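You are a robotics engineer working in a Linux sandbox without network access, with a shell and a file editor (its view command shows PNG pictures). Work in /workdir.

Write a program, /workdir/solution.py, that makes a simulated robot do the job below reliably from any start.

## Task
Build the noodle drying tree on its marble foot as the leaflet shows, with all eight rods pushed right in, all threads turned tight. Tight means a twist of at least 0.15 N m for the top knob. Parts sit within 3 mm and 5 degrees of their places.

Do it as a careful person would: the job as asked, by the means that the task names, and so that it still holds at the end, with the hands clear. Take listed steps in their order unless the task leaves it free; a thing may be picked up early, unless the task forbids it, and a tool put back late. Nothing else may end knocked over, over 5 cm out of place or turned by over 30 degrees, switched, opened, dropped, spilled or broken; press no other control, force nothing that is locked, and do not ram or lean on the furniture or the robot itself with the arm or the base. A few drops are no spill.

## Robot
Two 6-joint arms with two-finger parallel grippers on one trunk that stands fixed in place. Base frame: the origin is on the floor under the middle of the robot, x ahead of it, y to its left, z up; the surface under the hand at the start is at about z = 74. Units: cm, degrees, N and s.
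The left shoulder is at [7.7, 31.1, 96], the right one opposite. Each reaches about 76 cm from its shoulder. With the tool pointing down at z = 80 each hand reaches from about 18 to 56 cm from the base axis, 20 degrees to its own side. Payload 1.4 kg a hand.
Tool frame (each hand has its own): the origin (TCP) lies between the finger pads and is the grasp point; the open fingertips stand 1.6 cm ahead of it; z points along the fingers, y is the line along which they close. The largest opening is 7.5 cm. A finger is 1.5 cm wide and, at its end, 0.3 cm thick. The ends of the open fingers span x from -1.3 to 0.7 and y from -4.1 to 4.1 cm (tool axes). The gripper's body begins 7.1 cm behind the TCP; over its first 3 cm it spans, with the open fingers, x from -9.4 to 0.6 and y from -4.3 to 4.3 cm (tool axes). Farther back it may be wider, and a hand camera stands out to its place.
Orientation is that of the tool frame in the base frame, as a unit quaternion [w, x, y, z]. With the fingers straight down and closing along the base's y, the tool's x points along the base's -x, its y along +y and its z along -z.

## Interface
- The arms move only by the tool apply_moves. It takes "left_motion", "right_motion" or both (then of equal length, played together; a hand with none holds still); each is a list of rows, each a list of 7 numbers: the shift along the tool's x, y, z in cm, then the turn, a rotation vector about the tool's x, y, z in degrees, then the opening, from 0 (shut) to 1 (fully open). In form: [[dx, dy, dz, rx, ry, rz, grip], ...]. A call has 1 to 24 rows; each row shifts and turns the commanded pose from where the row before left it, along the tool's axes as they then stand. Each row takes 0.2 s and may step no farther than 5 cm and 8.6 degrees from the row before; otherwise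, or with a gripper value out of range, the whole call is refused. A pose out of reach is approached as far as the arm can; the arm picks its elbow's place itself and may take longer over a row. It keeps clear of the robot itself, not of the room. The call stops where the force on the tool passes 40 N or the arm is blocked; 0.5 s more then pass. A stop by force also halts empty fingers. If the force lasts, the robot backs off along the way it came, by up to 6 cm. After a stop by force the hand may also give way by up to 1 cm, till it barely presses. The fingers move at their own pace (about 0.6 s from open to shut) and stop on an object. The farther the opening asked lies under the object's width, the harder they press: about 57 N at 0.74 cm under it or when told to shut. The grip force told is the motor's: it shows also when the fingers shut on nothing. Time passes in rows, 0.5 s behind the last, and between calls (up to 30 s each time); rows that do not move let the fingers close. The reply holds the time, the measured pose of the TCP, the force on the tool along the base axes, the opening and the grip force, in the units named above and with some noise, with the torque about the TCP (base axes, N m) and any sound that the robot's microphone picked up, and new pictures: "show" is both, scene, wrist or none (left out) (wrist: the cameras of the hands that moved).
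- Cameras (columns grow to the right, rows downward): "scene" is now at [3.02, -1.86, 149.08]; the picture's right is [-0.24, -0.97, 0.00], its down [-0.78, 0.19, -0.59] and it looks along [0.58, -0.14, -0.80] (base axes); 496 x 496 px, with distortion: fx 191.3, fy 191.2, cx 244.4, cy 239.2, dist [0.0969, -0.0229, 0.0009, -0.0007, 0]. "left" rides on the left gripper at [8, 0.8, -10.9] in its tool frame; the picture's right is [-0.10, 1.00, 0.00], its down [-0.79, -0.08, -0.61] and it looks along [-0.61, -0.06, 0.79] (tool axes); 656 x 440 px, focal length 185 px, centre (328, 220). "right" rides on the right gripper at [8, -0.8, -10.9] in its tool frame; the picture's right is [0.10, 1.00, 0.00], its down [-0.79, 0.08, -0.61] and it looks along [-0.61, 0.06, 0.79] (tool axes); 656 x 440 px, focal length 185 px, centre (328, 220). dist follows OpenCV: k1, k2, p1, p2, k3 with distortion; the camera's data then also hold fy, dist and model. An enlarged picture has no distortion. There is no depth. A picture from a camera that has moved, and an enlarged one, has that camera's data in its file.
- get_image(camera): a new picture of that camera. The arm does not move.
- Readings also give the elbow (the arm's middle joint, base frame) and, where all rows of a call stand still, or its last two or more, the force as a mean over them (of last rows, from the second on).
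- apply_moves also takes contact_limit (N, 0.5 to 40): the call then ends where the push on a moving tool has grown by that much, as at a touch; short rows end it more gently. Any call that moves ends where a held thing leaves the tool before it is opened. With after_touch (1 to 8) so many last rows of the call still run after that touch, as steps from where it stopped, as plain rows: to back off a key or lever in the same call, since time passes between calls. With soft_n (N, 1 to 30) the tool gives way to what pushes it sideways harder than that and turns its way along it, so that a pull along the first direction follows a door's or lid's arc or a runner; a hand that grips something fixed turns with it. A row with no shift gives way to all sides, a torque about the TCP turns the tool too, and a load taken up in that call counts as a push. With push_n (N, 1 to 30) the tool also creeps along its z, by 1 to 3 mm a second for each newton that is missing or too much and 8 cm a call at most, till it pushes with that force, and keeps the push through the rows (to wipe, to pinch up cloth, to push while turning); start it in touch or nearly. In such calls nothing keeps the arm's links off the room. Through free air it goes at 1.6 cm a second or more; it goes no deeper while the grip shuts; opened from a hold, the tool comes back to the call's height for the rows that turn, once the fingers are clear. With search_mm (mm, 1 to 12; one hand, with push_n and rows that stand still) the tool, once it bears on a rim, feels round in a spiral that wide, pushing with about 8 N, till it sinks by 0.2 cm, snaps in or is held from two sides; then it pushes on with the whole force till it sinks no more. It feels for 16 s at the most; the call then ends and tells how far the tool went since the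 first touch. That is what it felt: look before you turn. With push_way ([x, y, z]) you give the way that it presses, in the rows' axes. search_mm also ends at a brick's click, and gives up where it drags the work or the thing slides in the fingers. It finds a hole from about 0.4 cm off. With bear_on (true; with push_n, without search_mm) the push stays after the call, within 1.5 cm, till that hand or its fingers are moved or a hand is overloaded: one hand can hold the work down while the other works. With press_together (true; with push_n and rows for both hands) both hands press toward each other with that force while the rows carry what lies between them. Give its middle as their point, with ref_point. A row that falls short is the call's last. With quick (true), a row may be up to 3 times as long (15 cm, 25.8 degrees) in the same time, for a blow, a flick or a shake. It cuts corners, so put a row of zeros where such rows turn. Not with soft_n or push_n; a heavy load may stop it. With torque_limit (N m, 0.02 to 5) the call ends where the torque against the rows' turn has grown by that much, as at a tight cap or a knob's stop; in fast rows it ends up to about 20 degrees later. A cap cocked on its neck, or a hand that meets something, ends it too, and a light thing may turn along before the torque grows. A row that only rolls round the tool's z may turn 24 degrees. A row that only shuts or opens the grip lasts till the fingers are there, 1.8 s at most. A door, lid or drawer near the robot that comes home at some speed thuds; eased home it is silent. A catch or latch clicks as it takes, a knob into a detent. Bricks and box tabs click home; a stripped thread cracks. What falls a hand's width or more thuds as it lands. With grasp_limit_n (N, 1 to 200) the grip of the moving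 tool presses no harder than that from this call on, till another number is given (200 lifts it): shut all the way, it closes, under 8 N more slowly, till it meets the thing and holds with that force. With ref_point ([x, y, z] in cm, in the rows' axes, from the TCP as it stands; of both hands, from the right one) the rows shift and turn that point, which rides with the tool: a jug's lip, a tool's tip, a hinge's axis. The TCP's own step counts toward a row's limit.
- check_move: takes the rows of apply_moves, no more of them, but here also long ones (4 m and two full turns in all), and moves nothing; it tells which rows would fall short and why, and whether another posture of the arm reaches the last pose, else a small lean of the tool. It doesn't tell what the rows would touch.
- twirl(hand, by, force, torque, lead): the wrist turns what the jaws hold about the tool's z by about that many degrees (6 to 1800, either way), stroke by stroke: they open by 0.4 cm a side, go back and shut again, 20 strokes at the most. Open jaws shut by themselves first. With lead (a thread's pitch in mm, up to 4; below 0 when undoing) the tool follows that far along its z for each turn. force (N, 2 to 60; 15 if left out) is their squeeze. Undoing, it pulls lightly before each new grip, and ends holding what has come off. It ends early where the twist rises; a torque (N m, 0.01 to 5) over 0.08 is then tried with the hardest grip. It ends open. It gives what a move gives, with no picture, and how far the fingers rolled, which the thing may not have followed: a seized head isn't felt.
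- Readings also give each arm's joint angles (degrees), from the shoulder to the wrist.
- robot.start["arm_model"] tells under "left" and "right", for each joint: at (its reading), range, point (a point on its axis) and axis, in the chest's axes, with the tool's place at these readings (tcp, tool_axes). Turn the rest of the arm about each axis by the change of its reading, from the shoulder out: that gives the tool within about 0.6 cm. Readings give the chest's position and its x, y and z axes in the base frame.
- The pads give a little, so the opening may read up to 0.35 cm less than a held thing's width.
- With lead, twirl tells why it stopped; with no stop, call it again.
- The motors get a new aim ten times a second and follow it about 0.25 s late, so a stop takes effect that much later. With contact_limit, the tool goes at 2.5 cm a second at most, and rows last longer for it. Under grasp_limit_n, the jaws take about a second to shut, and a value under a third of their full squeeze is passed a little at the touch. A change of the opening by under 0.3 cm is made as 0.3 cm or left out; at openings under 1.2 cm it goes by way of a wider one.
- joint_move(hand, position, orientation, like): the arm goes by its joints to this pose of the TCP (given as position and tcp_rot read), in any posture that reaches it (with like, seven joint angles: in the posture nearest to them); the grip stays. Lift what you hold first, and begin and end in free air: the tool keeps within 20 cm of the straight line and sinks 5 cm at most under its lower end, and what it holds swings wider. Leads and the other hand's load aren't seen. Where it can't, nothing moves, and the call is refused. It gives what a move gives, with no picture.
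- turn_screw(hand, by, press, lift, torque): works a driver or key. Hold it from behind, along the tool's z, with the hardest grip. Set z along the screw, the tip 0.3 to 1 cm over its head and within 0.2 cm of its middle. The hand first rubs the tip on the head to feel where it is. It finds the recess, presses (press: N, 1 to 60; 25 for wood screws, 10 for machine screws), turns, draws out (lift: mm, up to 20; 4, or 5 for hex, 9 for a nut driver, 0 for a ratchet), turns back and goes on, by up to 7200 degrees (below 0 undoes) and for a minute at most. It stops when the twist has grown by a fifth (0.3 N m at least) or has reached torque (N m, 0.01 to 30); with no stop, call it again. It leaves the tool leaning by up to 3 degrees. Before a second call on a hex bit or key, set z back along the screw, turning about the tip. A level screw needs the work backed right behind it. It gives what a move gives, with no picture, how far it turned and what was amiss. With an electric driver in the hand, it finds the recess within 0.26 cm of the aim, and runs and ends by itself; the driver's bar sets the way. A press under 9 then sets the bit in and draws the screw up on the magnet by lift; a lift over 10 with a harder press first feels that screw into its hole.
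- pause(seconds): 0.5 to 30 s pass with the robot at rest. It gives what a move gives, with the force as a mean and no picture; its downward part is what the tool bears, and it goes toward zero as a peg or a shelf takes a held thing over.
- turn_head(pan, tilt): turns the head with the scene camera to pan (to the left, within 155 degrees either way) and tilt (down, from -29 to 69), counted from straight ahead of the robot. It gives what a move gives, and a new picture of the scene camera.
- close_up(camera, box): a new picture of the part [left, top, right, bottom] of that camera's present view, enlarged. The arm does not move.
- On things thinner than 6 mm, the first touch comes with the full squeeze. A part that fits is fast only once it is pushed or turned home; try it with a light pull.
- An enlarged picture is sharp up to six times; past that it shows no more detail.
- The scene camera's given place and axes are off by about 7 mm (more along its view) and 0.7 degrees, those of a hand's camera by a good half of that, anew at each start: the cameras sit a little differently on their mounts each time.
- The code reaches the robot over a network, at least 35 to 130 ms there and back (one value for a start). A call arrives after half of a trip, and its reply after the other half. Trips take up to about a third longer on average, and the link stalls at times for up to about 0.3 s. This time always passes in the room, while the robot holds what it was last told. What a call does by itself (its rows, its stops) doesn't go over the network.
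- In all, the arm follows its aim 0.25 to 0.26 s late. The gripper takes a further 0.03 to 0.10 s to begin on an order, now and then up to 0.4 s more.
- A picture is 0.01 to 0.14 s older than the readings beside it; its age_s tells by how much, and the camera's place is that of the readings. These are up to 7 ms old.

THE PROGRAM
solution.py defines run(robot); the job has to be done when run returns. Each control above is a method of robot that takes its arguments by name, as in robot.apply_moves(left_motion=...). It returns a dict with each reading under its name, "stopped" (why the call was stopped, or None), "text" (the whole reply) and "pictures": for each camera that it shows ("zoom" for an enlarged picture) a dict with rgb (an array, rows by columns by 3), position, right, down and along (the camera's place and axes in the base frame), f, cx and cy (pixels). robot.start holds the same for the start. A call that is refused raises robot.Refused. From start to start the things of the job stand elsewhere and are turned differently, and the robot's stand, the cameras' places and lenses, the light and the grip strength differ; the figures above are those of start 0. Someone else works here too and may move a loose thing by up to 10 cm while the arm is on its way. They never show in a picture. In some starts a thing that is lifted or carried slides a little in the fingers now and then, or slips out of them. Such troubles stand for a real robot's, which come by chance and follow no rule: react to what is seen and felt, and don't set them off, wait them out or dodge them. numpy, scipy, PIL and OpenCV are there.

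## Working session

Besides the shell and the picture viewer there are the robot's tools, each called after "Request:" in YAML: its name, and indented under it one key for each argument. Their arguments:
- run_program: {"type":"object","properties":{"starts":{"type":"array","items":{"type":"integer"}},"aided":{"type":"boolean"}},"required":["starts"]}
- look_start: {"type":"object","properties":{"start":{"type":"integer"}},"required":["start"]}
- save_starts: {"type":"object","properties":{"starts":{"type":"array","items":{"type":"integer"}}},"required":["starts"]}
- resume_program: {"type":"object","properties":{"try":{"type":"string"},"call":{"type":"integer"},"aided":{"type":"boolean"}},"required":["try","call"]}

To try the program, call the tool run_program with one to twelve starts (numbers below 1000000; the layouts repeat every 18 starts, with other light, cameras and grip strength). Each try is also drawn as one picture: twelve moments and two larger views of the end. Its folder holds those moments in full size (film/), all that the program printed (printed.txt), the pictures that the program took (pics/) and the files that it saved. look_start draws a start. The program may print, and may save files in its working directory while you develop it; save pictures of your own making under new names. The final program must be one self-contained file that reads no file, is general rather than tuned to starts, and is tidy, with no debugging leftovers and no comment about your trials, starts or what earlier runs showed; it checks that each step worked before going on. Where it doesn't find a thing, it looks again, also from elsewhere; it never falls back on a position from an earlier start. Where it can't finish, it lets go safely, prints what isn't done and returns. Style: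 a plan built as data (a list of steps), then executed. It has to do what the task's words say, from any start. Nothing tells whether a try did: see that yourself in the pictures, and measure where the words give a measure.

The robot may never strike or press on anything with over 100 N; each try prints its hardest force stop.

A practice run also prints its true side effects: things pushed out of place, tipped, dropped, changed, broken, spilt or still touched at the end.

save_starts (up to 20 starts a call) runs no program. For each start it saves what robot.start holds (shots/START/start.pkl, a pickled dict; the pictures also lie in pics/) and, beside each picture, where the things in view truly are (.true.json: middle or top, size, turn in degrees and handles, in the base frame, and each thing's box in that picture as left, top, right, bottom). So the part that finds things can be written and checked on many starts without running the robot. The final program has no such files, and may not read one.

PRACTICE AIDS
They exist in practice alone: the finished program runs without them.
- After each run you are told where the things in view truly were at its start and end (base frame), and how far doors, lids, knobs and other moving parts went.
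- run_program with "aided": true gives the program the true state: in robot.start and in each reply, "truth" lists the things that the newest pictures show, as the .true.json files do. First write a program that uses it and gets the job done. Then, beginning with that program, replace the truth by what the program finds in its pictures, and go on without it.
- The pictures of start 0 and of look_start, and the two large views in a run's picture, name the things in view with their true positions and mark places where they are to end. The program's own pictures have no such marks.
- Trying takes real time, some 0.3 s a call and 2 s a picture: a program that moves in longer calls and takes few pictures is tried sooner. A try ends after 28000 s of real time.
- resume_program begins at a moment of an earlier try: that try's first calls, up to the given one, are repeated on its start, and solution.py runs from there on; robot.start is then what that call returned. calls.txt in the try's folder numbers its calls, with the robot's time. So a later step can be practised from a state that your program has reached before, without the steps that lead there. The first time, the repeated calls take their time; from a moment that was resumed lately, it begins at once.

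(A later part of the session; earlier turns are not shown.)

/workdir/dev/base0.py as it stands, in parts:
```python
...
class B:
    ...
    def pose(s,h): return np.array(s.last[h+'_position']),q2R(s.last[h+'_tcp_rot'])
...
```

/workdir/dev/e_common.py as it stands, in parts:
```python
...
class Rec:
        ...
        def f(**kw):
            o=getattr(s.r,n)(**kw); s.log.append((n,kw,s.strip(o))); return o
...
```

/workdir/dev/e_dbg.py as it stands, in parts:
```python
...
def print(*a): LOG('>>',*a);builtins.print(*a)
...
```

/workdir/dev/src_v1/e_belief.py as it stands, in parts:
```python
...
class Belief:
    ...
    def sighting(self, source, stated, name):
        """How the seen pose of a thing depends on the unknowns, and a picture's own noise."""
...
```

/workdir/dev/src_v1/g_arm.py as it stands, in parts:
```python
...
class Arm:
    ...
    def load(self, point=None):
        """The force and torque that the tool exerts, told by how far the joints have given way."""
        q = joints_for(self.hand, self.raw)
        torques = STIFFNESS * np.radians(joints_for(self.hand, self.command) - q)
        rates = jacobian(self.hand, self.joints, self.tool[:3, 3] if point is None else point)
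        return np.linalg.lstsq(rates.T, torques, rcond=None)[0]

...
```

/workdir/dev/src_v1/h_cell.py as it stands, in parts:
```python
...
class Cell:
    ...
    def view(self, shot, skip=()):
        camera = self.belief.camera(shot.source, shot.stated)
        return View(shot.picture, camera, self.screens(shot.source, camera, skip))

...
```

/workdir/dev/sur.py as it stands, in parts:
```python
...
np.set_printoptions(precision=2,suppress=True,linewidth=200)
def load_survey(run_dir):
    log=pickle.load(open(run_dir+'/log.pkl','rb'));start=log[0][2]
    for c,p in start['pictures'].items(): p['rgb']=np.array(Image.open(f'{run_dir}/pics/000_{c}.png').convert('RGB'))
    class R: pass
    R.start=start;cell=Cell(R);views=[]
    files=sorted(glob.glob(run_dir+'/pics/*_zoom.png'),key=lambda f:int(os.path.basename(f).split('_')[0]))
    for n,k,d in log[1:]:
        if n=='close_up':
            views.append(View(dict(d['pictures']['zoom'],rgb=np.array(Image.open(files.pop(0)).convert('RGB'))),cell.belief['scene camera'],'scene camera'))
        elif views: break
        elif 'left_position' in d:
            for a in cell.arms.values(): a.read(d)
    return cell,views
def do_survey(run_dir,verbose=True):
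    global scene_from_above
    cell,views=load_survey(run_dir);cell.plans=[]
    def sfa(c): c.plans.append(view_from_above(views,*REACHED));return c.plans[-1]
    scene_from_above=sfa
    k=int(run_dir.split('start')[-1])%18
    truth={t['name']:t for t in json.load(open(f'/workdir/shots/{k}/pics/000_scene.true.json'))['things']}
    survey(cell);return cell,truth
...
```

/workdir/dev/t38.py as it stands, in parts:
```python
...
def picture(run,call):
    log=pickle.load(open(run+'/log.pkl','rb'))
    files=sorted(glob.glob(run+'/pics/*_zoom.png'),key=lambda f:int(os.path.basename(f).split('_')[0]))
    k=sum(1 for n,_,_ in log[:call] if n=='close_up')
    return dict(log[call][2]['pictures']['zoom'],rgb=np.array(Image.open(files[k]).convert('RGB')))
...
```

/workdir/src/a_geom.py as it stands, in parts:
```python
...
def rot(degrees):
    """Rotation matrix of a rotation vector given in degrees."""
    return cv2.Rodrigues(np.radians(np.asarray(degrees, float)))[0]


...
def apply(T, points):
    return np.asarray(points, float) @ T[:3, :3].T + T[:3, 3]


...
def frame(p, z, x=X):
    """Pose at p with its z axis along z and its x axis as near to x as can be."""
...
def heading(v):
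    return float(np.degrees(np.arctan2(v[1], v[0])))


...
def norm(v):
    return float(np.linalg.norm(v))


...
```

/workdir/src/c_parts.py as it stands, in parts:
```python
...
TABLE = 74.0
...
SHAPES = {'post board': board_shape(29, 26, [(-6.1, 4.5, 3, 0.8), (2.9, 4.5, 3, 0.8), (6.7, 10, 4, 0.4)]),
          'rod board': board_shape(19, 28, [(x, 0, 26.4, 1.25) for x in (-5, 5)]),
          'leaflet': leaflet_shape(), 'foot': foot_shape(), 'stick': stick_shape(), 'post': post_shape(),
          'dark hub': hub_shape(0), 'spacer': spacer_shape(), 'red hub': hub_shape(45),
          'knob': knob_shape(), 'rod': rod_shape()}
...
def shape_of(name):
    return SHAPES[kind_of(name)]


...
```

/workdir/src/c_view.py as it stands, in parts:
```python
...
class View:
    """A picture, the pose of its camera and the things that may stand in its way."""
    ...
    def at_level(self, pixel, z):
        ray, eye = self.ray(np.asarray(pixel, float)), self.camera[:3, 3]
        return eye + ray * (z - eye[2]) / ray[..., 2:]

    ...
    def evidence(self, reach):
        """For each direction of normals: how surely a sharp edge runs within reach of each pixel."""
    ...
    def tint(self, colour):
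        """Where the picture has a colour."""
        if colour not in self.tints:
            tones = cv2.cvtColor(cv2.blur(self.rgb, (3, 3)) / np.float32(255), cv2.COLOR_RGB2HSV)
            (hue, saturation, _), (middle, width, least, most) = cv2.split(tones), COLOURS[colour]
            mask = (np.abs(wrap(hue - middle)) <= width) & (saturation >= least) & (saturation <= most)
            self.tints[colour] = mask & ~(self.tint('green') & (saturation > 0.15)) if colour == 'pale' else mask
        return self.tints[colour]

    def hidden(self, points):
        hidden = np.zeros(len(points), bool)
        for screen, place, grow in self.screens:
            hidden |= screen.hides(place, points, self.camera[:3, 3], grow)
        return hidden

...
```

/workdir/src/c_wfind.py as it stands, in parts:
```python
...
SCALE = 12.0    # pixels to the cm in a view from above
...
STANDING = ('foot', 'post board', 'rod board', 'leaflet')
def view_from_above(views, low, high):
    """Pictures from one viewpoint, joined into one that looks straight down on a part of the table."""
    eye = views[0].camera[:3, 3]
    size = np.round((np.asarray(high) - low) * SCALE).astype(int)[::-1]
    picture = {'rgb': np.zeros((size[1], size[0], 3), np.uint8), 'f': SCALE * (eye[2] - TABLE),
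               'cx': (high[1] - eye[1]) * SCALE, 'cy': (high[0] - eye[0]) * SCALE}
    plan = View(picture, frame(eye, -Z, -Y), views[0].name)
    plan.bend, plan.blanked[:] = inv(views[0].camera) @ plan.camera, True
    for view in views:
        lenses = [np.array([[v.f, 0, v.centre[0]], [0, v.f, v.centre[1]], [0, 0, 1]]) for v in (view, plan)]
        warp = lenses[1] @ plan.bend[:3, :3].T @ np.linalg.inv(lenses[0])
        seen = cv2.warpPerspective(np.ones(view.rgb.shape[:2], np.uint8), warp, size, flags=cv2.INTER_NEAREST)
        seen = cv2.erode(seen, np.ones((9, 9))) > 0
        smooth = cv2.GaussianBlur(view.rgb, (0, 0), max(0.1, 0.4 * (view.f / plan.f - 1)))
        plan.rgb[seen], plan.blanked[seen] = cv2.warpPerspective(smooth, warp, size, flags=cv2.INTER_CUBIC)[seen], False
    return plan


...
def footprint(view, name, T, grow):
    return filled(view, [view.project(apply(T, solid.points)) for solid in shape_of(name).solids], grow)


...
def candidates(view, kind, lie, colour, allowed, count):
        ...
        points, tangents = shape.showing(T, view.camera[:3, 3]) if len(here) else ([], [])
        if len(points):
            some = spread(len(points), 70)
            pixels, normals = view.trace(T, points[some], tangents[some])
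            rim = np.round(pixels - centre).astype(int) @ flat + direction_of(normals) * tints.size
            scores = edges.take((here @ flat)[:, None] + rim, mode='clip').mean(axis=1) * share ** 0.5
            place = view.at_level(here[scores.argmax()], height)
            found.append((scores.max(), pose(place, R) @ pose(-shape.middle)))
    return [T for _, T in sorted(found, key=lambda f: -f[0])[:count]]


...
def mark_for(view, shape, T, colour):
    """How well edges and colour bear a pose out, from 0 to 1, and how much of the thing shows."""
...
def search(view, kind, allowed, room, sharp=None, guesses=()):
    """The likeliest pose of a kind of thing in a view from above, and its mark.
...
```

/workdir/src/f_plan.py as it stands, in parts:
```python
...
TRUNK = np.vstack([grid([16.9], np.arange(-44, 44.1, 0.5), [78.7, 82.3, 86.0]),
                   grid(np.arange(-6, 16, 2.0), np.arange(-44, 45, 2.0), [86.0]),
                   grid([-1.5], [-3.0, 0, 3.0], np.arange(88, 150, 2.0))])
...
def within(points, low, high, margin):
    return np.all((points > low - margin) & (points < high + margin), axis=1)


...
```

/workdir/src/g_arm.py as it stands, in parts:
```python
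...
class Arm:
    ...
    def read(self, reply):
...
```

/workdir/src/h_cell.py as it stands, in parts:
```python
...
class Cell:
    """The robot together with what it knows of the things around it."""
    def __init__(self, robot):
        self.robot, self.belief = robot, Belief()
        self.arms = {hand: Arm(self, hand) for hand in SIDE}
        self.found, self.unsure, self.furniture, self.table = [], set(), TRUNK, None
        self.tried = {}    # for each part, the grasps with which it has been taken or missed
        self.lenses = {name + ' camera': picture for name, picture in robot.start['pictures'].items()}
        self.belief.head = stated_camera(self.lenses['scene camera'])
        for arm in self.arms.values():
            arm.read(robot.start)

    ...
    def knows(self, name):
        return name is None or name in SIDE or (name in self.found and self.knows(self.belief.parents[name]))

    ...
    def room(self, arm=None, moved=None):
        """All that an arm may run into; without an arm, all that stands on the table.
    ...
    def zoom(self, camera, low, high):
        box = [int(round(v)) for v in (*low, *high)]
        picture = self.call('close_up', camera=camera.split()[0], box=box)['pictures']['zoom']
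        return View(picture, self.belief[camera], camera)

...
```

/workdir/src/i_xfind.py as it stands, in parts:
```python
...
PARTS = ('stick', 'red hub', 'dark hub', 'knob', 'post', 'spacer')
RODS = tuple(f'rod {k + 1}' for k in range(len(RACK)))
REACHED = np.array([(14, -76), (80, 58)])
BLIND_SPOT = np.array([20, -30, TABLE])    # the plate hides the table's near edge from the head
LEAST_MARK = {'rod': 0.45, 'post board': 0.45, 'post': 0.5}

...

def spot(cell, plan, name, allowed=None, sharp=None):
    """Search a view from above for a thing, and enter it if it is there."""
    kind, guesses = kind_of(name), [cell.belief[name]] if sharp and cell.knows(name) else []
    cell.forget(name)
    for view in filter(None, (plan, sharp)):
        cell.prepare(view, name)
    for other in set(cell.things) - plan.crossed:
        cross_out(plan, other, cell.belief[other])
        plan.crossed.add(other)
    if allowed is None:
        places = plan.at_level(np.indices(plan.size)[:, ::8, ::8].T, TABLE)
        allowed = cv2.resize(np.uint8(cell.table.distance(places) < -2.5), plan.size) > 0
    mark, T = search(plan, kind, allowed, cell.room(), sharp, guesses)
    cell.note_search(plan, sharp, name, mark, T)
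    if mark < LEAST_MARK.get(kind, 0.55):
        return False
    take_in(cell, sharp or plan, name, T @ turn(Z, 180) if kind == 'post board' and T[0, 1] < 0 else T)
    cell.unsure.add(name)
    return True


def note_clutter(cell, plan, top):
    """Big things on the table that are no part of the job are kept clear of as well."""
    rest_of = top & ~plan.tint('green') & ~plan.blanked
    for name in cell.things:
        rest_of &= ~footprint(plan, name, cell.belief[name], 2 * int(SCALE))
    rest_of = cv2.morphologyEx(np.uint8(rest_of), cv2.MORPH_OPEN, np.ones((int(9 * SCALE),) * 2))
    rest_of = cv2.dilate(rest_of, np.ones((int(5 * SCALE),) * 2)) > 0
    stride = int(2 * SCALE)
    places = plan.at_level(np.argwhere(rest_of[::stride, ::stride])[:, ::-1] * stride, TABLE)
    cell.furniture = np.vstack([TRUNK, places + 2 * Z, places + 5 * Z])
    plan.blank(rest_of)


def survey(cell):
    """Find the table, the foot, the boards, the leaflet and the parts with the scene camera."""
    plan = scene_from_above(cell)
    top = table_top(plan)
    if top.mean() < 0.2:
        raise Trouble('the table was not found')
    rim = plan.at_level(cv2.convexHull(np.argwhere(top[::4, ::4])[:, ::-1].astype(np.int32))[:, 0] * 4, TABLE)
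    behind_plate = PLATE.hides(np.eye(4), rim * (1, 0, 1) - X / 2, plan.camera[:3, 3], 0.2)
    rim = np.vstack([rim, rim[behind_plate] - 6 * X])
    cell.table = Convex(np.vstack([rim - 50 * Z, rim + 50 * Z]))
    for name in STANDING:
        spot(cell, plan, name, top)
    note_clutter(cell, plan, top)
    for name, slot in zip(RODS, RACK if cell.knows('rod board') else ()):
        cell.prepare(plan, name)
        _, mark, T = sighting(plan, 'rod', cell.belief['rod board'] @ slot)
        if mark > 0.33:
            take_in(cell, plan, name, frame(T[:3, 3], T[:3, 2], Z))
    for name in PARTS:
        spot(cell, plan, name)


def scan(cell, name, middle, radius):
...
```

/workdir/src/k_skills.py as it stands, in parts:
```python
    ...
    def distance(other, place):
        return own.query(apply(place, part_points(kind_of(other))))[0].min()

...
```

View /tmp/plan.png

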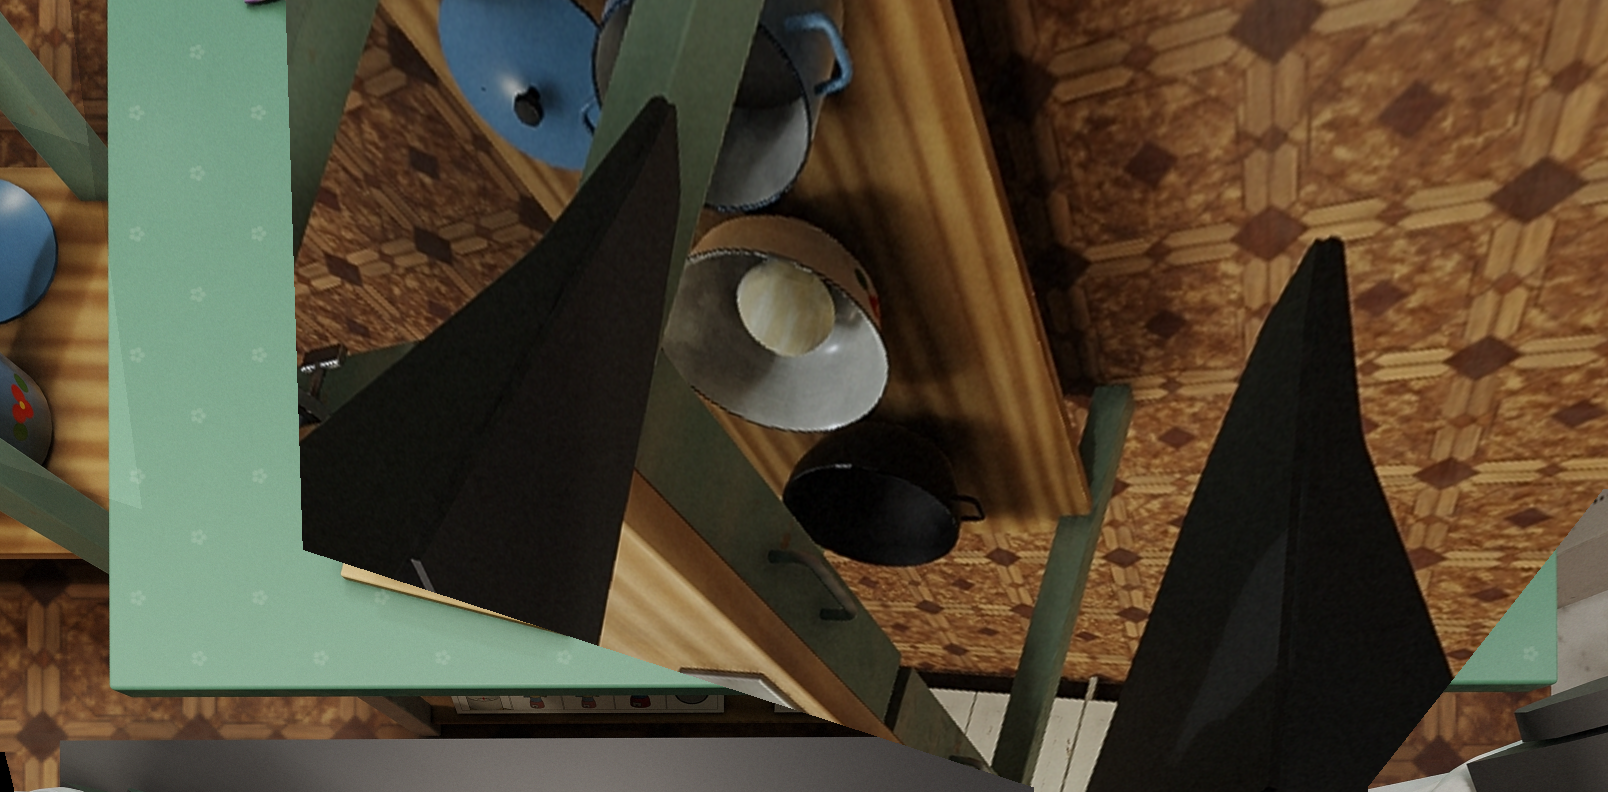

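```bash
cd /workdir; sed -i "s/        if n=='close_up':/        if n=='close_up' and k['camera']=='scene':/" dev/sur.py; OMP_NUM_THREADS=1 python3 dev/sur.py runs/032_start29; grep -n "^COLOURS" -A4 src/c_view.py; python3 -c "
import cv2;im=cv2.imread('/tmp/plan.png');cv2.imwrite('/tmp/plan2.png',cv2.resize(im,None,fx=.6,fy=.6,interpolation=cv2.INTER_AREA))"
```

```text
runs/032_start29 furn 650 rods 8 foot:0.92[,48,-10] post board:0.67[,77,-35] rod board:0.97[43,15] leaflet:0.76[,64,-44] stick:0.00- red hub:0.00- dark hub:0.52- knob:0.55- post:0.30- spacer:0.49-
5:COLOURS = {'red': (0, 13, 0.45, 1), 'brown': (19, 13, 0.3, 1), 'wood': (42, 20, 0.1, 1),
6-           'blue': (212, 22, 0.3, 1), 'green': (135, 48, 0.08, 1), 'pale': (0, 180, 0, 0.33)}
7-
8-
9-def direction_of(normals):
```

View /tmp/plan2.png

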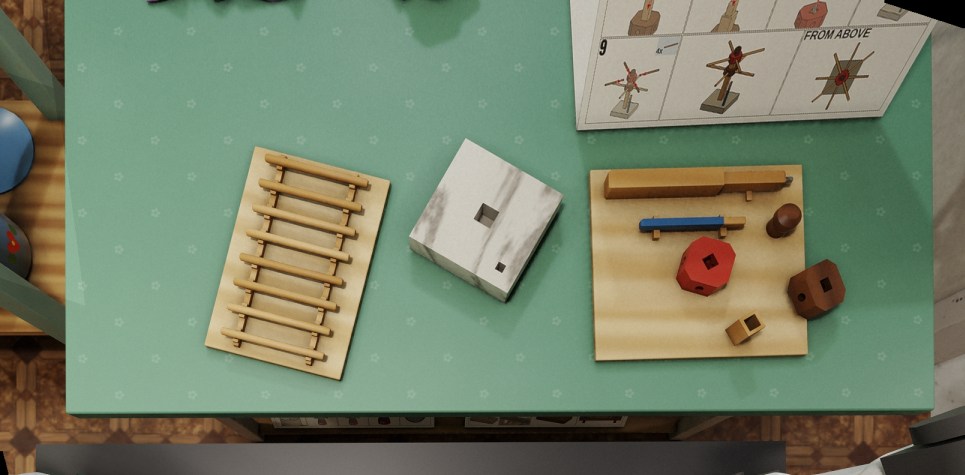

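```bash
cd /workdir; cp -r src dev/src_v7; python3 - <<'E'
import re
p='src/c_wfind.py';s=open(p).read()
s=s.replace("""    return [T for _, T in sorted(found, key=lambda f: -f[0])[:count]]
""","""    found = [T for _, T in sorted(found, key=lambda f: -f[0])]
    elsewhere = [T for T in found[count:] if norm(apply(T, shape.middle) - apply(found[0], shape.middle)) > radius]
    return found[:count] + elsewhere[:count // 2]
""")
open(p,'w').write(s)
p='src/i_xfind.py';s=open(p).read()
s=s.replace("""    if allowed is None:
        places = plan.at_level(np.indices(plan.size)[:, ::8, ::8].T, TABLE)
        allowed = cv2.resize(np.uint8(cell.table.distance(places) < -2.5), plan.size) > 0
    mark, T = search(plan, kind, allowed, cell.room(), sharp, guesses)
""","""    places = plan.at_level(np.indices(plan.size)[:, ::8, ::8].T, TABLE)
    allowed = (cell.table.distance(places) < -2.5) & ((places[..., 0] < FARTHEST) | (kind == 'leaflet'))
    mark, T = search(plan, kind, cv2.resize(np.uint8(allowed), plan.size) > 0, cell.room(), sharp, guesses)
""")
s=s.replace("def spot(cell, plan, name, allowed=None, sharp=None):","def spot(cell, plan, name, sharp=None):")
s=s.replace("        spot(cell, plan, name, top)\n","        spot(cell, plan, name)\n")
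s=s.replace("REACHED = np.array([(14, -76), (80, 58)])\n","REACHED = np.array([(14, -76), (80, 58)])\nFARTHEST = 66    # no part is looked for farther ahead than this\n")
open(p,'w').write(s)
E
cat > dev/sur2.py <<'E'
exec(open('/workdir/dev/sur.py').read().split("if __name__")[0])
TR={'foot':'marble foot','post board':'post board','rod board':'rod board','stick':'lifting stick','red hub':'red hub','dark hub':'dark hub','knob':'top knob','post':'noodle post','spacer':'hub spacer'}
_ls=load_survey
seed=int(sys.argv[1])
for d in sys.argv[2:]:
    rng=np.random.default_rng(seed*1000+int(d.split('start')[-1]))
    gain=np.exp(rng.normal(0,.06,3))*np.exp(rng.normal(0,.2)) if seed else np.ones(3)
    def load_survey(r):
        c,vs=_ls(r)
        for v in vs: v.rgb=np.clip(v.rgb*gain,0,255).astype(np.uint8)
        return c,vs
    marks={};Cell.note_search=lambda s,p,sh,n,m,T:marks.__setitem__(n,m)
    cell,truth=do_survey(d);bad=[]
    for n,t in TR.items():
        if t not in truth: 
            if not cell.knows(n): bad.append(n+'-?')
            continue
        if not cell.knows(n): bad.append(f'{n} missing {marks[n]:.2f}');continue
        e=norm(apply(cell.belief[n],shape_of(n).middle)[:2]-truth[t]['middle'][:2])
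        if e>3: bad.append(f'{n} WRONG {marks[n]:.2f} {apply(cell.belief[n],shape_of(n).middle)[:2]}')
    near=cell.furniture[len(TRUNK):]
    print(d[5:],gain,'rods',sum(map(cell.knows,RODS)),'leaflet',cell.knows('leaflet') and cell.belief['leaflet'][:2,3].round(),'clutter minx',near[:,0].min().round() if len(near) else None,bad,flush=True)
E
python3 -c "
import json;print(json.load(open('/workdir/shots/11/pics/000_scene.true.json'))['things'][0])"; ls -d runs/*/pics | tr '\n' ' '; (OMP_NUM_THREADS=1 python3 dev/sur2.py 0 runs/03[02]_start* > /tmp/s0.txt 2>&1 &  OMP_NUM_THREADS=1 python3 dev/sur2.py 1 runs/03[02]_start* > /tmp/s1.txt 2>&1; wait); cat /tmp/s0.txt /tmp/s1.txt
```

```text
{'name': 'marble foot', 'centre': [48.0, -9.6, 75.6], 'size': [15.0, 15.0, 3.2], 'yaw': -120.0, 'tilt': 0, 'foot_top_z': [74.0, 77.2], 'box': [209, 200, 250, 238]}
runs/002_start1/pics runs/003_start0/pics runs/023_start8/pics runs/029_start23/pics runs/030_start19/pics runs/030_start25/pics runs/030_start26/pics runs/031_start25/pics runs/032_start18/pics runs/032_start20/pics runs/032_start27/pics runs/032_start28/pics runs/032_start29/pics runs/032_start30/pics Traceback (most recent call last):
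  File "/workdir/dev/sur2.py", line 19, in <module>
    e=norm(apply(cell.belief[n],shape_of(n).middle)[:2]-truth[t]['middle'][:2])
                                                        ~~~~~~~~^^^^^^^^^^
KeyError: 'middle'
Traceback (most recent call last):
  File "/workdir/dev/sur2.py", line 19, in <module>
    e=norm(apply(cell.belief[n],shape_of(n).middle)[:2]-truth[t]['middle'][:2])
                                                        ~~~~~~~~^^^^^^^^^^
KeyError: 'middle'
```

```bash
cd /workdir; sed -i "s/\['middle'\]/['centre']/" dev/sur2.py; (OMP_NUM_THREADS=1 python3 dev/sur2.py 0 runs/03[02]_start* > /tmp/s0.txt 2>&1 &  OMP_NUM_THREADS=1 python3 dev/sur2.py 1 runs/03[02]_start* > /tmp/s1.txt 2>&1; wait); cat /tmp/s0.txt /tmp/s1.txt
```

```text
030_start19 [1. 1. 1.] rods 8 leaflet [ 59. -45.] clutter minx 75.0 []
030_start25 [1. 1. 1.] rods 8 leaflet [ 55. -43.] clutter minx 70.0 []
030_start26 [1. 1. 1.] rods 8 leaflet [ 68. -38.] clutter minx None []
032_start18 [1. 1. 1.] rods 8 leaflet [ 64. -38.] clutter minx None []
032_start20 [1. 1. 1.] rods 8 leaflet [ 57. -30.] clutter minx None []
032_start27 [1. 1. 1.] rods 8 leaflet [ 66. -47.] clutter minx 52.0 []
030_start19 [1.13 1.22 1.11] rods 8 leaflet [ 59. -47.] clutter minx 75.0 []
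030_start25 [0.91 1.01 1.  ] rods 8 leaflet [ 55. -43.] clutter minx 70.0 ['red hub missing 0.00']
030_start26 [1.01 1.11 1.13] rods 8 leaflet [ 67. -37.] clutter minx None ['post WRONG 0.60 [20.58  9.31]']
032_start18 [1.19 1.22 1.21] rods 8 leaflet [ 64. -38.] clutter minx None []
032_start20 [0.96 0.87 0.82] rods 8 leaflet [ 57. -30.] clutter minx 16.0 ['knob WRONG 0.68 [ 41.14 -38.61]', 'spacer missing 0.00']
032_start27 [1.04 1.07 0.96] rods 8 leaflet [ 66. -47.] clutter minx None []
032_start28 [1.26 1.23 1.2 ] rods 8 leaflet [ 58. -41.] clutter minx 39.0 []
032_start29 [1.15 1.24 1.25] rods 8 leaflet [ 63. -43.] clutter minx None []
032_start30 [0.74 0.86 0.91] rods 0 leaflet [ 66. -37.] clutter minx 44.0 ['post board missing 0.07', 'rod board-?', 'post missing 0.42', 'spacer WRONG 0.61 [ 53.85 -20.06]']
```

```bash
cd /workdir; cat /tmp/s0.txt | tail -4; dmesg 2>/dev/null | tail -3; sed -n 1,88p src/c_view.py
```

```text
030_start26 [1. 1. 1.] rods 8 leaflet [ 68. -38.] clutter minx None []
032_start18 [1. 1. 1.] rods 8 leaflet [ 64. -38.] clutter minx None []
032_start20 [1. 1. 1.] rods 8 leaflet [ 57. -30.] clutter minx None []
032_start27 [1. 1. 1.] rods 8 leaflet [ 66. -47.] clutter minx 52.0 []
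# ---------------------------------------------------------------- pictures and edge fitting

DIRECTIONS = 12
# Hue and its leeway in degrees, least and most saturation.
COLOURS = {'red': (0, 13, 0.45, 1), 'brown': (19, 13, 0.3, 1), 'wood': (42, 20, 0.1, 1),
           'blue': (212, 22, 0.3, 1), 'green': (135, 48, 0.08, 1), 'pale': (0, 180, 0, 0.33)}


def direction_of(normals):
    return np.round(np.arctan2(normals[:, 1], normals[:, 0]) / np.pi * DIRECTIONS).astype(int) % DIRECTIONS


class View:
    """A picture, the pose of its camera and the things that may stand in its way."""

    def __init__(self, picture, camera, name=None):
        self.rgb = np.ascontiguousarray(picture['rgb'])
        self.f, self.centre = picture['f'], np.array([picture['cx'], picture['cy']]) - 0.5
        self.camera, self.name, self.screens, self.crossed = camera, name, [], set()
        self.size = np.array(self.rgb.shape[1::-1])
        self.bend, self.slopes, self.maps, self.tints = np.eye(4), {}, {}, {}
        self.blanked = np.zeros(self.rgb.shape[:2], bool)

    def project(self, points):
        local = apply(inv(self.camera), points)
        return local[..., :2] / np.maximum(local[..., 2:], 0.5) * self.f + self.centre

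    def ray(self, pixel):
        local = np.concatenate([(pixel - self.centre) / self.f, np.ones_like(pixel[..., :1])], -1)
        return unit(local @ self.camera[:3, :3].T)

    def at_level(self, pixel, z):
        ray, eye = self.ray(np.asarray(pixel, float)), self.camera[:3, 3]
        return eye + ray * (z - eye[2]) / ray[..., 2:]

    def inside(self, pixels, margin=3):
        return np.all((pixels > margin) & (pixels < self.size - 1 - margin), axis=-1)

    def slope(self, blur):
        """The picture's gradients along columns and rows, in lightness and two colour axes."""
        if blur not in self.slopes:
            smooth = cv2.GaussianBlur(self.rgb.astype(np.float32), (0, 0), blur)
            mix = np.array([[0.33, 0.34, 0.33], [0.9, -0.9, 0], [0.4, 0.4, -0.8]], np.float32)
            tones = np.log(smooth + 35) @ mix.T * (100 * blur)
            self.slopes[blur] = [cv2.Sobel(tones, -1, *order, scale=1 / 8)
                                 for order in ((1, 0), (0, 1))]
        return self.slopes[blur]

    def strength(self, pixels, normals, blur, along=(0,)):
        """How clearly an edge with the given normal runs through each pixel (rows of pixels)."""
        nx, ny = normals[..., 0, None], normals[..., 1, None]
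        tangents = normals[..., ::-1] * (-1, 1)
        gx = gy = 0
        for step in along:
            at = (pixels + tangents * step).astype(np.float32)
            columns, rows = (cv2.remap(s, at, None, cv2.INTER_LINEAR) for s in self.slope(blur))
            gx, gy = gx + columns / len(along), gy + rows / len(along)
        across = np.linalg.norm(gx * nx + gy * ny, axis=-1)
        return np.maximum(across - np.linalg.norm(gy * nx - gx * ny, axis=-1), 0)

    def evidence(self, reach):
        """For each direction of normals: how surely a sharp edge runs within reach of each pixel."""
        if reach in self.maps:
            return self.maps[reach]
        if reach:
            disc = cv2.getStructuringElement(cv2.MORPH_ELLIPSE, (2 * reach + 1,) * 2)
            maps = np.array([cv2.blur(cv2.dilate(m, disc), (reach | 1,) * 2) for m in self.evidence(0)])
        else:
            (gx, gy), maps = self.slope(1.0), []
            for k in range(DIRECTIONS):
                nx, ny = map(float, level(180 * k / DIRECTIONS)[:2])
                ys, xs = np.mgrid[-4:5, -4:5]
                line = np.maximum(1 - np.abs(xs * nx + ys * ny), 0) * (np.hypot(xs, ys) < 4.5)
                across, along = (np.sqrt(cv2.transform(cv2.filter2D(g, -1, line / line.sum()) ** 2, np.ones((1, 3))))
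                                 for g in (cv2.addWeighted(gx, nx, gy, ny, 0), cv2.addWeighted(gy, nx, gx, -ny, 0)))
                maps.append(cv2.morphologyEx(np.maximum(across - along, 0), cv2.MORPH_TOPHAT, np.ones((7, 7))))
            maps = np.array(maps) ** 2
            maps /= maps + max(1.3 ** 2, 12 * float(np.percentile(maps[:, ::5, ::5], 80)))
        self.maps[reach] = maps
        return maps

    def blank(self, mask, directions=None):
        """Leave a part of the picture, or its edges of some directions, out of further searches."""
        self.maps = {0: self.evidence(0)}
        for k in range(DIRECTIONS) if directions is None else directions:
            self.maps[0][k % DIRECTIONS][mask] = 0.3
        self.blanked |= mask & (directions is None)
```

Request:
save_starts:
  starts: [200,201,202,203,204,205,206,207,208,209,210,211,212,213,214,215,216,217,218,219]

```text
shots/200: start.pkl, pics/000_scene.true.json, pics/000_right.true.json, pics/000_left.true.json
shots/201: start.pkl, pics/000_scene.true.json, pics/000_right.true.json, pics/000_left.true.json
shots/202: start.pkl, pics/000_scene.true.json, pics/000_right.true.json, pics/000_left.true.json
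shots/203: start.pkl, pics/000_scene.true.json, pics/000_right.true.json, pics/000_left.true.json
shots/204: start.pkl, pics/000_scene.true.json, pics/000_right.true.json, pics/000_left.true.json
shots/205: start.pkl, pics/000_scene.true.json, pics/000_right.true.json, pics/000_left.true.json
shots/206: start.pkl, pics/000_scene.true.json, pics/000_right.true.json, pics/000_left.true.json
shots/207: start.pkl, pics/000_scene.true.json, pics/000_right.true.json, pics/000_left.true.json
shots/208: start.pkl, pics/000_scene.true.json, pics/000_right.true.json, pics/000_left.true.json
shots/209: start.pkl, pics/000_scene.true.json, pics/000_right.true.json, pics/000_left.true.json
shots/210: start.pkl, pics/000_scene.true.json, pics/000_right.true.json, pics/000_left.true.json
shots/211: start.pkl, pics/000_scene.true.json, pics/000_right.true.json, pics/000_left.true.json
shots/212: start.pkl, pics/000_scene.true.json, pics/000_right.true.json, pics/000_left.true.json
shots/213: start.pkl, pics/000_scene.true.json, pics/000_right.true.json, pics/000_left.true.json
shots/214: start.pkl, pics/000_scene.true.json, pics/000_right.true.json, pics/000_left.true.json
shots/215: start.pkl, pics/000_scene.true.json, pics/000_right.true.json, pics/000_left.true.json
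shots/216: start.pkl, pics/000_scene.true.json, pics/000_right.true.json, pics/000_left.true.json
shots/217: start.pkl, pics/000_scene.true.json, pics/000_right.true.json, pics/000_left.true.json
shots/218: start.pkl, pics/000_scene.true.json, pics/000_right.true.json, pics/000_left.true.json
shots/219: start.pkl, pics/000_scene.true.json, pics/000_right.true.json, pics/000_left.true.json
```

```bash
cd /workdir; cat > dev/t47.py <<'E'
import glob,cv2,numpy as np,json
np.set_printoptions(precision=2,suppress=True,linewidth=200)
rows={c:[] for c in('scene','left','right')};crops=[]
ks=sorted(int(d.split('/')[-1]) for d in glob.glob('shots/*') if d.split('/')[-1].isdigit())
for k in ks:
    for c in rows:
        im=cv2.imread(f'shots/{k}/pics/000_{c}.png')[...,::-1]
        h,s,v=cv2.split(cv2.cvtColor(cv2.blur(im,(3,3))/np.float32(255),cv2.COLOR_RGB2HSV))
        m=cv2.morphologyEx(np.uint8((abs(h-135)<48)&(s>.08)&(v>.25)),cv2.MORPH_OPEN,np.ones((9,9)))>0
        if m.sum()>500:
            g=np.median(im[m],0);rows[c].append([k,*g,np.log(g[0]/g[1]),np.log(g[2]/g[1]),np.median(h[m]),np.median(s[m])])
        if c=='scene': crops.append(cv2.putText(np.ascontiguousarray(im[150:300,110:400,::-1]),str(k),(2,14),0,.5,(0,255,255),1))
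for c,r in rows.items():
    r=np.array(r);print(c,len(r));print(' mean',r.mean(0)[1:],'\n sd',r.std(0)[1:],'\n min',r.min(0)[1:],'\n max',r.max(0)[1:])
print(np.array(rows['scene'])[np.argsort(np.array(rows['scene'])[:,7])][:5])
crops+= [np.zeros_like(crops[0])]*(-len(crops)%6)
cv2.imwrite('/tmp/m.png',cv2.resize(np.vstack([np.hstack(crops[i:i+6]) for i in range(0,len(crops),6)]),None,fx=.8,fy=.8,interpolation=cv2.INTER_AREA))
E
python3 dev/t47.py
```

```text
scene 38
 mean [144.21 176.03 147.39  -0.2   -0.18 123.45   0.2 ] 
 sd [17.46 19.44 19.89  0.03  0.04 14.23  0.02] 
 min [110.   142.   116.    -0.27  -0.24  94.55   0.15] 
 max [206.   248.   222.    -0.1   -0.1  153.33   0.23]
left 38
 mean [141.34 176.03 144.74  -0.22  -0.2  123.68   0.21] 
 sd [14.88 16.51 16.05  0.04  0.04 13.76  0.03] 
 min [112.   141.   114.    -0.37  -0.27 103.78   0.16] 
 max [171.   216.   196.    -0.15  -0.1  154.05   0.3 ]
right 38
 mean [128.5  160.89 130.79  -0.23  -0.21 123.02   0.22] 
 sd [17.92 19.01 18.47  0.04  0.04 12.2   0.03] 
 min [ 97.   128.    93.    -0.3   -0.32  96.     0.15] 
 max [169.   221.   191.    -0.13  -0.12 151.87   0.28]
[[218.   143.   167.   144.    -0.16  -0.15 120.     0.15]
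 [207.   134.   156.   133.    -0.15  -0.16 114.78   0.16]
 [211.   157.   189.   163.    -0.19  -0.15 126.     0.16]
 [ 13.   148.   177.   150.    -0.18  -0.17 122.     0.17]
 [216.   177.   213.   185.    -0.19  -0.14 131.67   0.17]]
```

View /tmp/m.png

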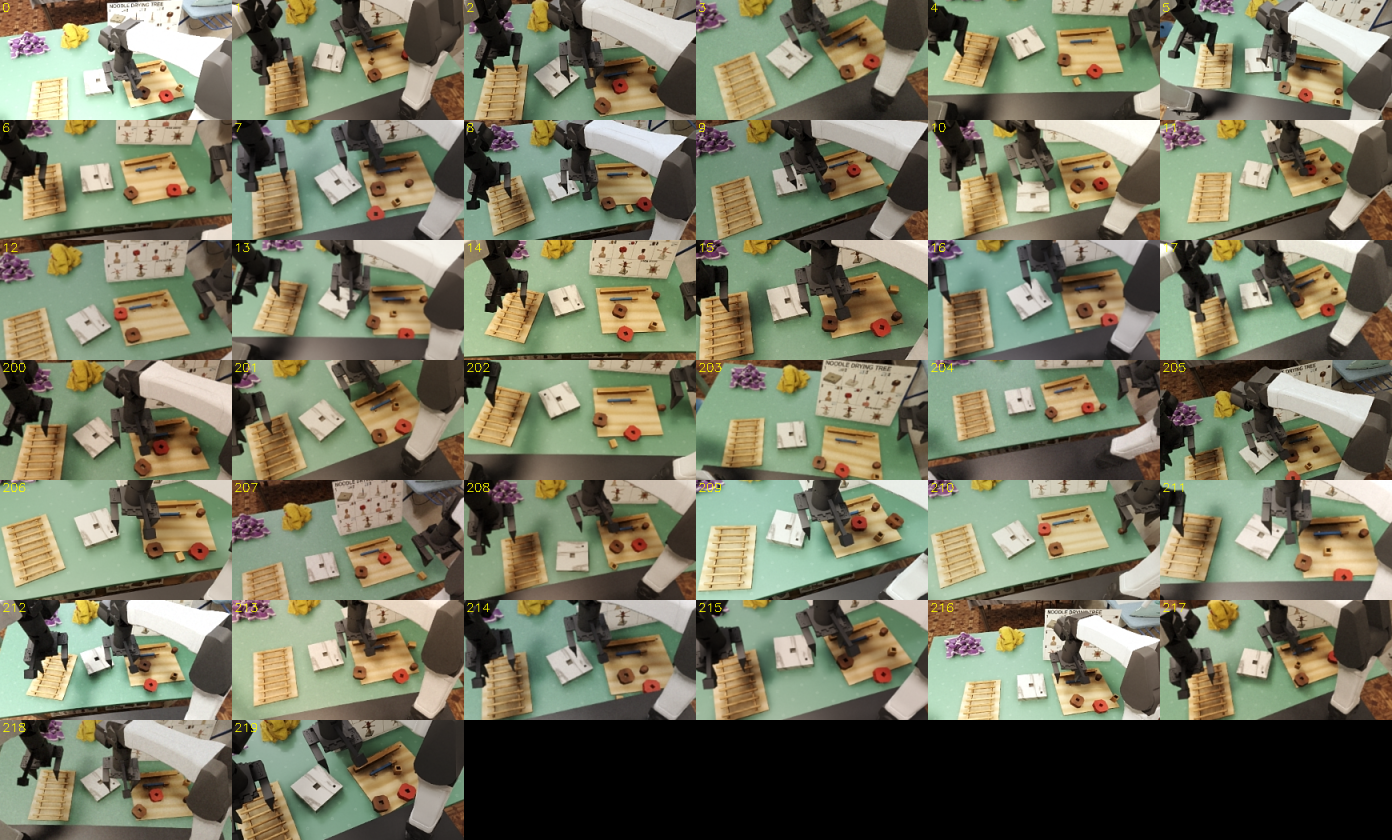

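```bash
cd /workdir; python3 - <<'E'
p='src/c_view.py';s=open(p).read()
s=s.replace("""           'blue': (212, 22, 0.3, 1), 'green': (135, 48, 0.08, 1), 'pale': (0, 180, 0, 0.33)}

""","""           'blue': (212, 22, 0.3, 1), 'green': (128, 45, 0.08, 1), 'pale': (0, 180, 0, 0.33),
           'greenish': (128, 68, 0.08, 0.4)}
TABLE_COLOUR = np.array([0.81, 1.0, 0.83])

""")
s=s.replace("""    def __init__(self, picture, camera, name=None):
        self.rgb = np.ascontiguousarray(picture['rgb'])
""","""    def __init__(self, picture, camera, name=None, gains=1.0):
        self.rgb, self.gains = np.ascontiguousarray(picture['rgb']), gains
""")
s=s.replace("""            tones = cv2.cvtColor(cv2.blur(self.rgb, (3, 3)) / np.float32(255), cv2.COLOR_RGB2HSV)
""","""            balanced = np.minimum(cv2.blur(self.rgb, (3, 3)) * np.float32(self.gains / 255), 1)
            tones = cv2.cvtColor(balanced, cv2.COLOR_RGB2HSV)
""")
s=s.replace("""    def hidden(self, points):
""","""    def white_balance(self):
        \"\"\"The gains that give the table top its own colour.\"\"\"
        lit = self.tint('greenish') & within(self.rgb[..., 1:2], 80, 252, 0)
        table = cv2.erode(np.uint8(lit), np.ones((7, 7))) > 0
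        if table.sum() < 500:
            return 1.0
        gains = TABLE_COLOUR / np.median(self.rgb[table], axis=0)
        return np.minimum(gains / gains.min(), 1.25)

    def hidden(self, points):
""")
open(p,'w').write(s)
p='src/c_wfind.py';s=open(p).read()
s=s.replace("plan = View(picture, frame(eye, -Z, -Y), views[0].name)","plan = View(picture, frame(eye, -Z, -Y), views[0].name, views[0].gains)")
open(p,'w').write(s)
p='src/h_cell.py';s=open(p).read()
s=s.replace("""        self.belief.head = stated""","""        self.gains = {camera: View(picture, None).white_balance() for camera, picture in self.lenses.items()}
        self.belief.head = stated""")
s=s.replace("return View(picture, self.belief[camera], camera)","return View(picture, self.belief[camera], camera, self.gains[camera])")
open(p,'w').write(s)
p='src/i_xfind.py';s=open(p).read()
a=s.index("def note_clutter");b=s.index("def survey")
s=s[:a]+'''def note_clutter(cell, plan, top):
    """Big things on the table that are no part of the job, and bear none, are kept clear of as well."""
    patches, parts = top & ~plan.tint('green'), np.zeros_like(top)
    for name in cell.things:
        if name in STANDING:
            patches &= ~footprint(plan, name, cell.belief[name], 2 * int(SCALE))
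        else:
            parts |= footprint(plan, name, cell.belief[name], 0)
    patches = cv2.morphologyEx(np.uint8(patches), cv2.MORPH_OPEN, np.ones((int(9 * SCALE),) * 2))
    labels = cv2.connectedComponents(patches)[1]
    patches[np.isin(labels, np.unique(labels[parts]))] = 0
    stride = int(2 * SCALE)
    patches = cv2.dilate(patches, np.ones((int(5 * SCALE),) * 2))[::stride, ::stride]
    places = plan.at_level(np.argwhere(patches)[:, ::-1] * stride, TABLE)
    cell.furniture = np.vstack([TRUNK, places + 2 * Z, places + 5 * Z])


'''+s[b:]
s=s.replace("    note_clutter(cell, plan, top)\n","")
s=s.replace("""    for name in PARTS:
        spot(cell, plan, name)
""","""    for name in PARTS:
        spot(cell, plan, name)
    note_clutter(cell, plan, top)
""")
open(p,'w').write(s)
p='dev/sur.py';s=open(p).read()
s=s.replace("def load_survey(run_dir):","GAIN=np.ones(3)\ndef rd(f): return np.clip(np.array(Image.open(f).convert('RGB'))*GAIN,0,255).astype(np.uint8)\ndef load_survey(run_dir):")
s=s.replace("np.array(Image.open(f'{run_dir}/pics/000_{c}.png').convert('RGB'))","rd(f'{run_dir}/pics/000_{c}.png')").replace("np.array(Image.open(files.pop(0)).convert('RGB'))),cell.belief['scene camera'],'scene camera')","rd(files.pop(0))),cell.belief['scene camera'],'scene camera',cell.gains['scene camera'])")
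open(p,'w').write(s)
p='dev/sur2.py';s=open(p).read()
a=s.index("    def load_survey(r)");b=s.index("    marks={}")
s=s[:a]+"    GAIN=gain;cell=None;import gc;gc.collect()\n"+s[b:]
s=s.replace("rng.normal(0,.06,3))*np.exp(rng.normal(0,.2))","rng.normal(0,.045,3))*np.exp(rng.normal(0,.15))").replace("print(d[5:],gain,","print(d[5:],gain,cell.gains['scene camera'],")
s=s.replace("near[:,0].min().round() if","near[near[:,0].argmin(),:2].round() if")
open(p,'w').write(s)
E
grep -n "def within" -A3 src/*.py; (OMP_NUM_THREADS=1 python3 dev/sur2.py 0 runs/03[02]_start* > /tmp/s0.txt 2>&1 &  OMP_NUM_THREADS=1 python3 dev/sur2.py 1 runs/03[02]_start* > /tmp/s1.txt 2>&1; wait); cat /tmp/s0.txt /tmp/s1.txt
```

```text
src/f_plan.py:106:def within(points, low, high, margin):
src/f_plan.py-107-    return np.all((points > low - margin) & (points < high + margin), axis=1)
src/f_plan.py-108-
src/f_plan.py-109-
030_start19 [1. 1. 1.] 1.0 rods 8 leaflet [ 59. -45.] clutter minx [75. 16.] []
030_start25 [1. 1. 1.] 1.0 rods 8 leaflet [ 55. -43.] clutter minx [70. -6.] []
030_start26 [1. 1. 1.] 1.0 rods 8 leaflet [ 68. -38.] clutter minx None []
032_start18 [1. 1. 1.] 1.0 rods 8 leaflet [ 64. -38.] clutter minx None []
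032_start20 [1. 1. 1.] 1.0 rods 8 leaflet [ 57. -30.] clutter minx None []
032_start27 [1. 1. 1.] 1.0 rods 8 leaflet [ 66. -47.] clutter minx [46. 47.] []
032_start28 [1. 1. 1.] 1.0 rods 8 leaflet [ 58. -41.] clutter minx [39. 57.] []
032_start29 [1. 1. 1.] 1.0 rods 8 leaflet [ 63. -44.] clutter minx [54. 57.] ['post board WRONG 0.51 [ 37.46 -37.55]']
032_start30 [1. 1. 1.] 1.0 rods 8 leaflet [ 66. -37.] clutter minx None []
030_start19 [1.1  1.16 1.08] 1.0 rods 8 leaflet [ 59. -47.] clutter minx [75. 30.] []
030_start25 [0.93 1.01 1.  ] 1.0 rods 8 leaflet [ 55. -43.] clutter minx [70. 10.] ['red hub missing 0.00']
030_start26 [1.01 1.08 1.1 ] 1.0 rods 8 leaflet [ 67. -37.] clutter minx None []
032_start18 [1.14 1.16 1.15] 1.0 rods 8 leaflet [ 64. -38.] clutter minx None []
032_start20 [0.97 0.9  0.86] 1.0 rods 8 leaflet [ 57. -30.] clutter minx None []
032_start27 [1.03 1.05 0.97] 1.0 rods 8 leaflet [ 66. -47.] clutter minx None []
032_start28 [1.19 1.17 1.15] 1.0 rods 8 leaflet [ 58. -41.] clutter minx [39. 57.] []
032_start29 [1.11 1.18 1.18] 1.0 rods 8 leaflet [ 63. -43.] clutter minx None []
032_start30 [0.8  0.89 0.93] 1.0 rods 7 leaflet [ 66. -37.] clutter minx None []
```

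```bash
cd /workdir; sed -i "s/lit = self.tint('greenish') & within(self.rgb\[..., 1:2\], 80, 252, 0)/lit = self.tint('greenish') \& (self.rgb[..., 1] > 80) \& (self.rgb[..., 1] < 252)/" src/c_view.py; cat > dev/t48.py <<'E'
exec(open('/workdir/dev/sur.py').read().split("if __name__")[0])
_c=candidates
def candidates(view,kind,lie,colour,allowed,count):
    r=_c(view,kind,lie,colour,allowed,count)
    if kind=='post board':
        for T in r:
            s=sighting(view,kind,T);print(T[:3,3],round(heading(T[:3,0])),'->',s[2][:3,3],round(heading(s[2][:3,0])),round(s[1],2))
        for a in(-89,91):
            T=pose((43.1,-38.8,75),rot(Z*a));s=sighting(view,kind,T);print('true',s[2][:3,3],round(heading(s[2][:3,0])),s[1],mark_for(view,SHAPES[kind],T,colour))
        im=view.rgb.copy();im[~colour]//=3;e=view.evidence(0).max(0)
        cv2.imwrite('/tmp/m.png',np.hstack([im[150:650,900:1500,::-1],np.uint8(255*e)[150:650,900:1500,None].repeat(3,2)]))
    return r
cell,_=do_survey('runs/032_start29');print(cell.gains)
E
OMP_NUM_THREADS=1 python3 dev/t48.py
```

```text
[ 37.31 -37.64  75.  ] 3 -> [ 37.28 -37.5   74.92] 2 0.51
[ 37.64 -37.64  75.  ] 1 -> [ 37.34 -37.53  74.83] 2 0.5
[ 44.54 -37.3   75.  ] 1 -> [ 44.44 -37.26  74.92] 2 0.51
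[ 44.54 -37.3   75.  ] 3 -> [ 44.44 -37.27  74.94] 2 0.51
[ 35.67 -38.96  75.  ] -90 -> [ 35.79 -38.9   75.24] -89 0.47
[ 35.34 -39.29  75.  ] -88 -> [ 35.29 -39.23  74.6 ] -88 0.44
[ 36.98 -37.64  75.  ] 5 -> [ 36.99 -37.41  75.37] 2 0.48
[ 37.31 -37.31  75.  ] -1 -> [ 37.24 -37.47  74.98] 1 0.51
[ 60.98 -37.95  75.  ] -86 -> [ 61.05 -38.05  75.01] -87 0.37
[ 60.98 -37.62  75.  ] -84 -> [ 60.97 -37.46  74.97] -84 0.25
[ 60.98 -38.28  75.  ] 89 -> [ 61.06 -38.29  74.87] 92 0.37
[ 61.31 -37.95  75.  ] -88 -> [ 61.11 -38.09  74.93] -87 0.37
true [ 42.99 -38.84  74.86] -88 0.8025468277218671 (0.5825172730627661, np.float64(2033.5842299723774))
true [ 42.99 -38.84  74.86] 92 0.7933745627427157 (0.5892518005285745, np.float64(2033.5842299723774))
{'scene camera': array([1.09, 1.02, 1.  ]), 'right camera': array([1.07, 1.01, 1.  ]), 'left camera': array([1.1 , 1.03, 1.  ])}
```

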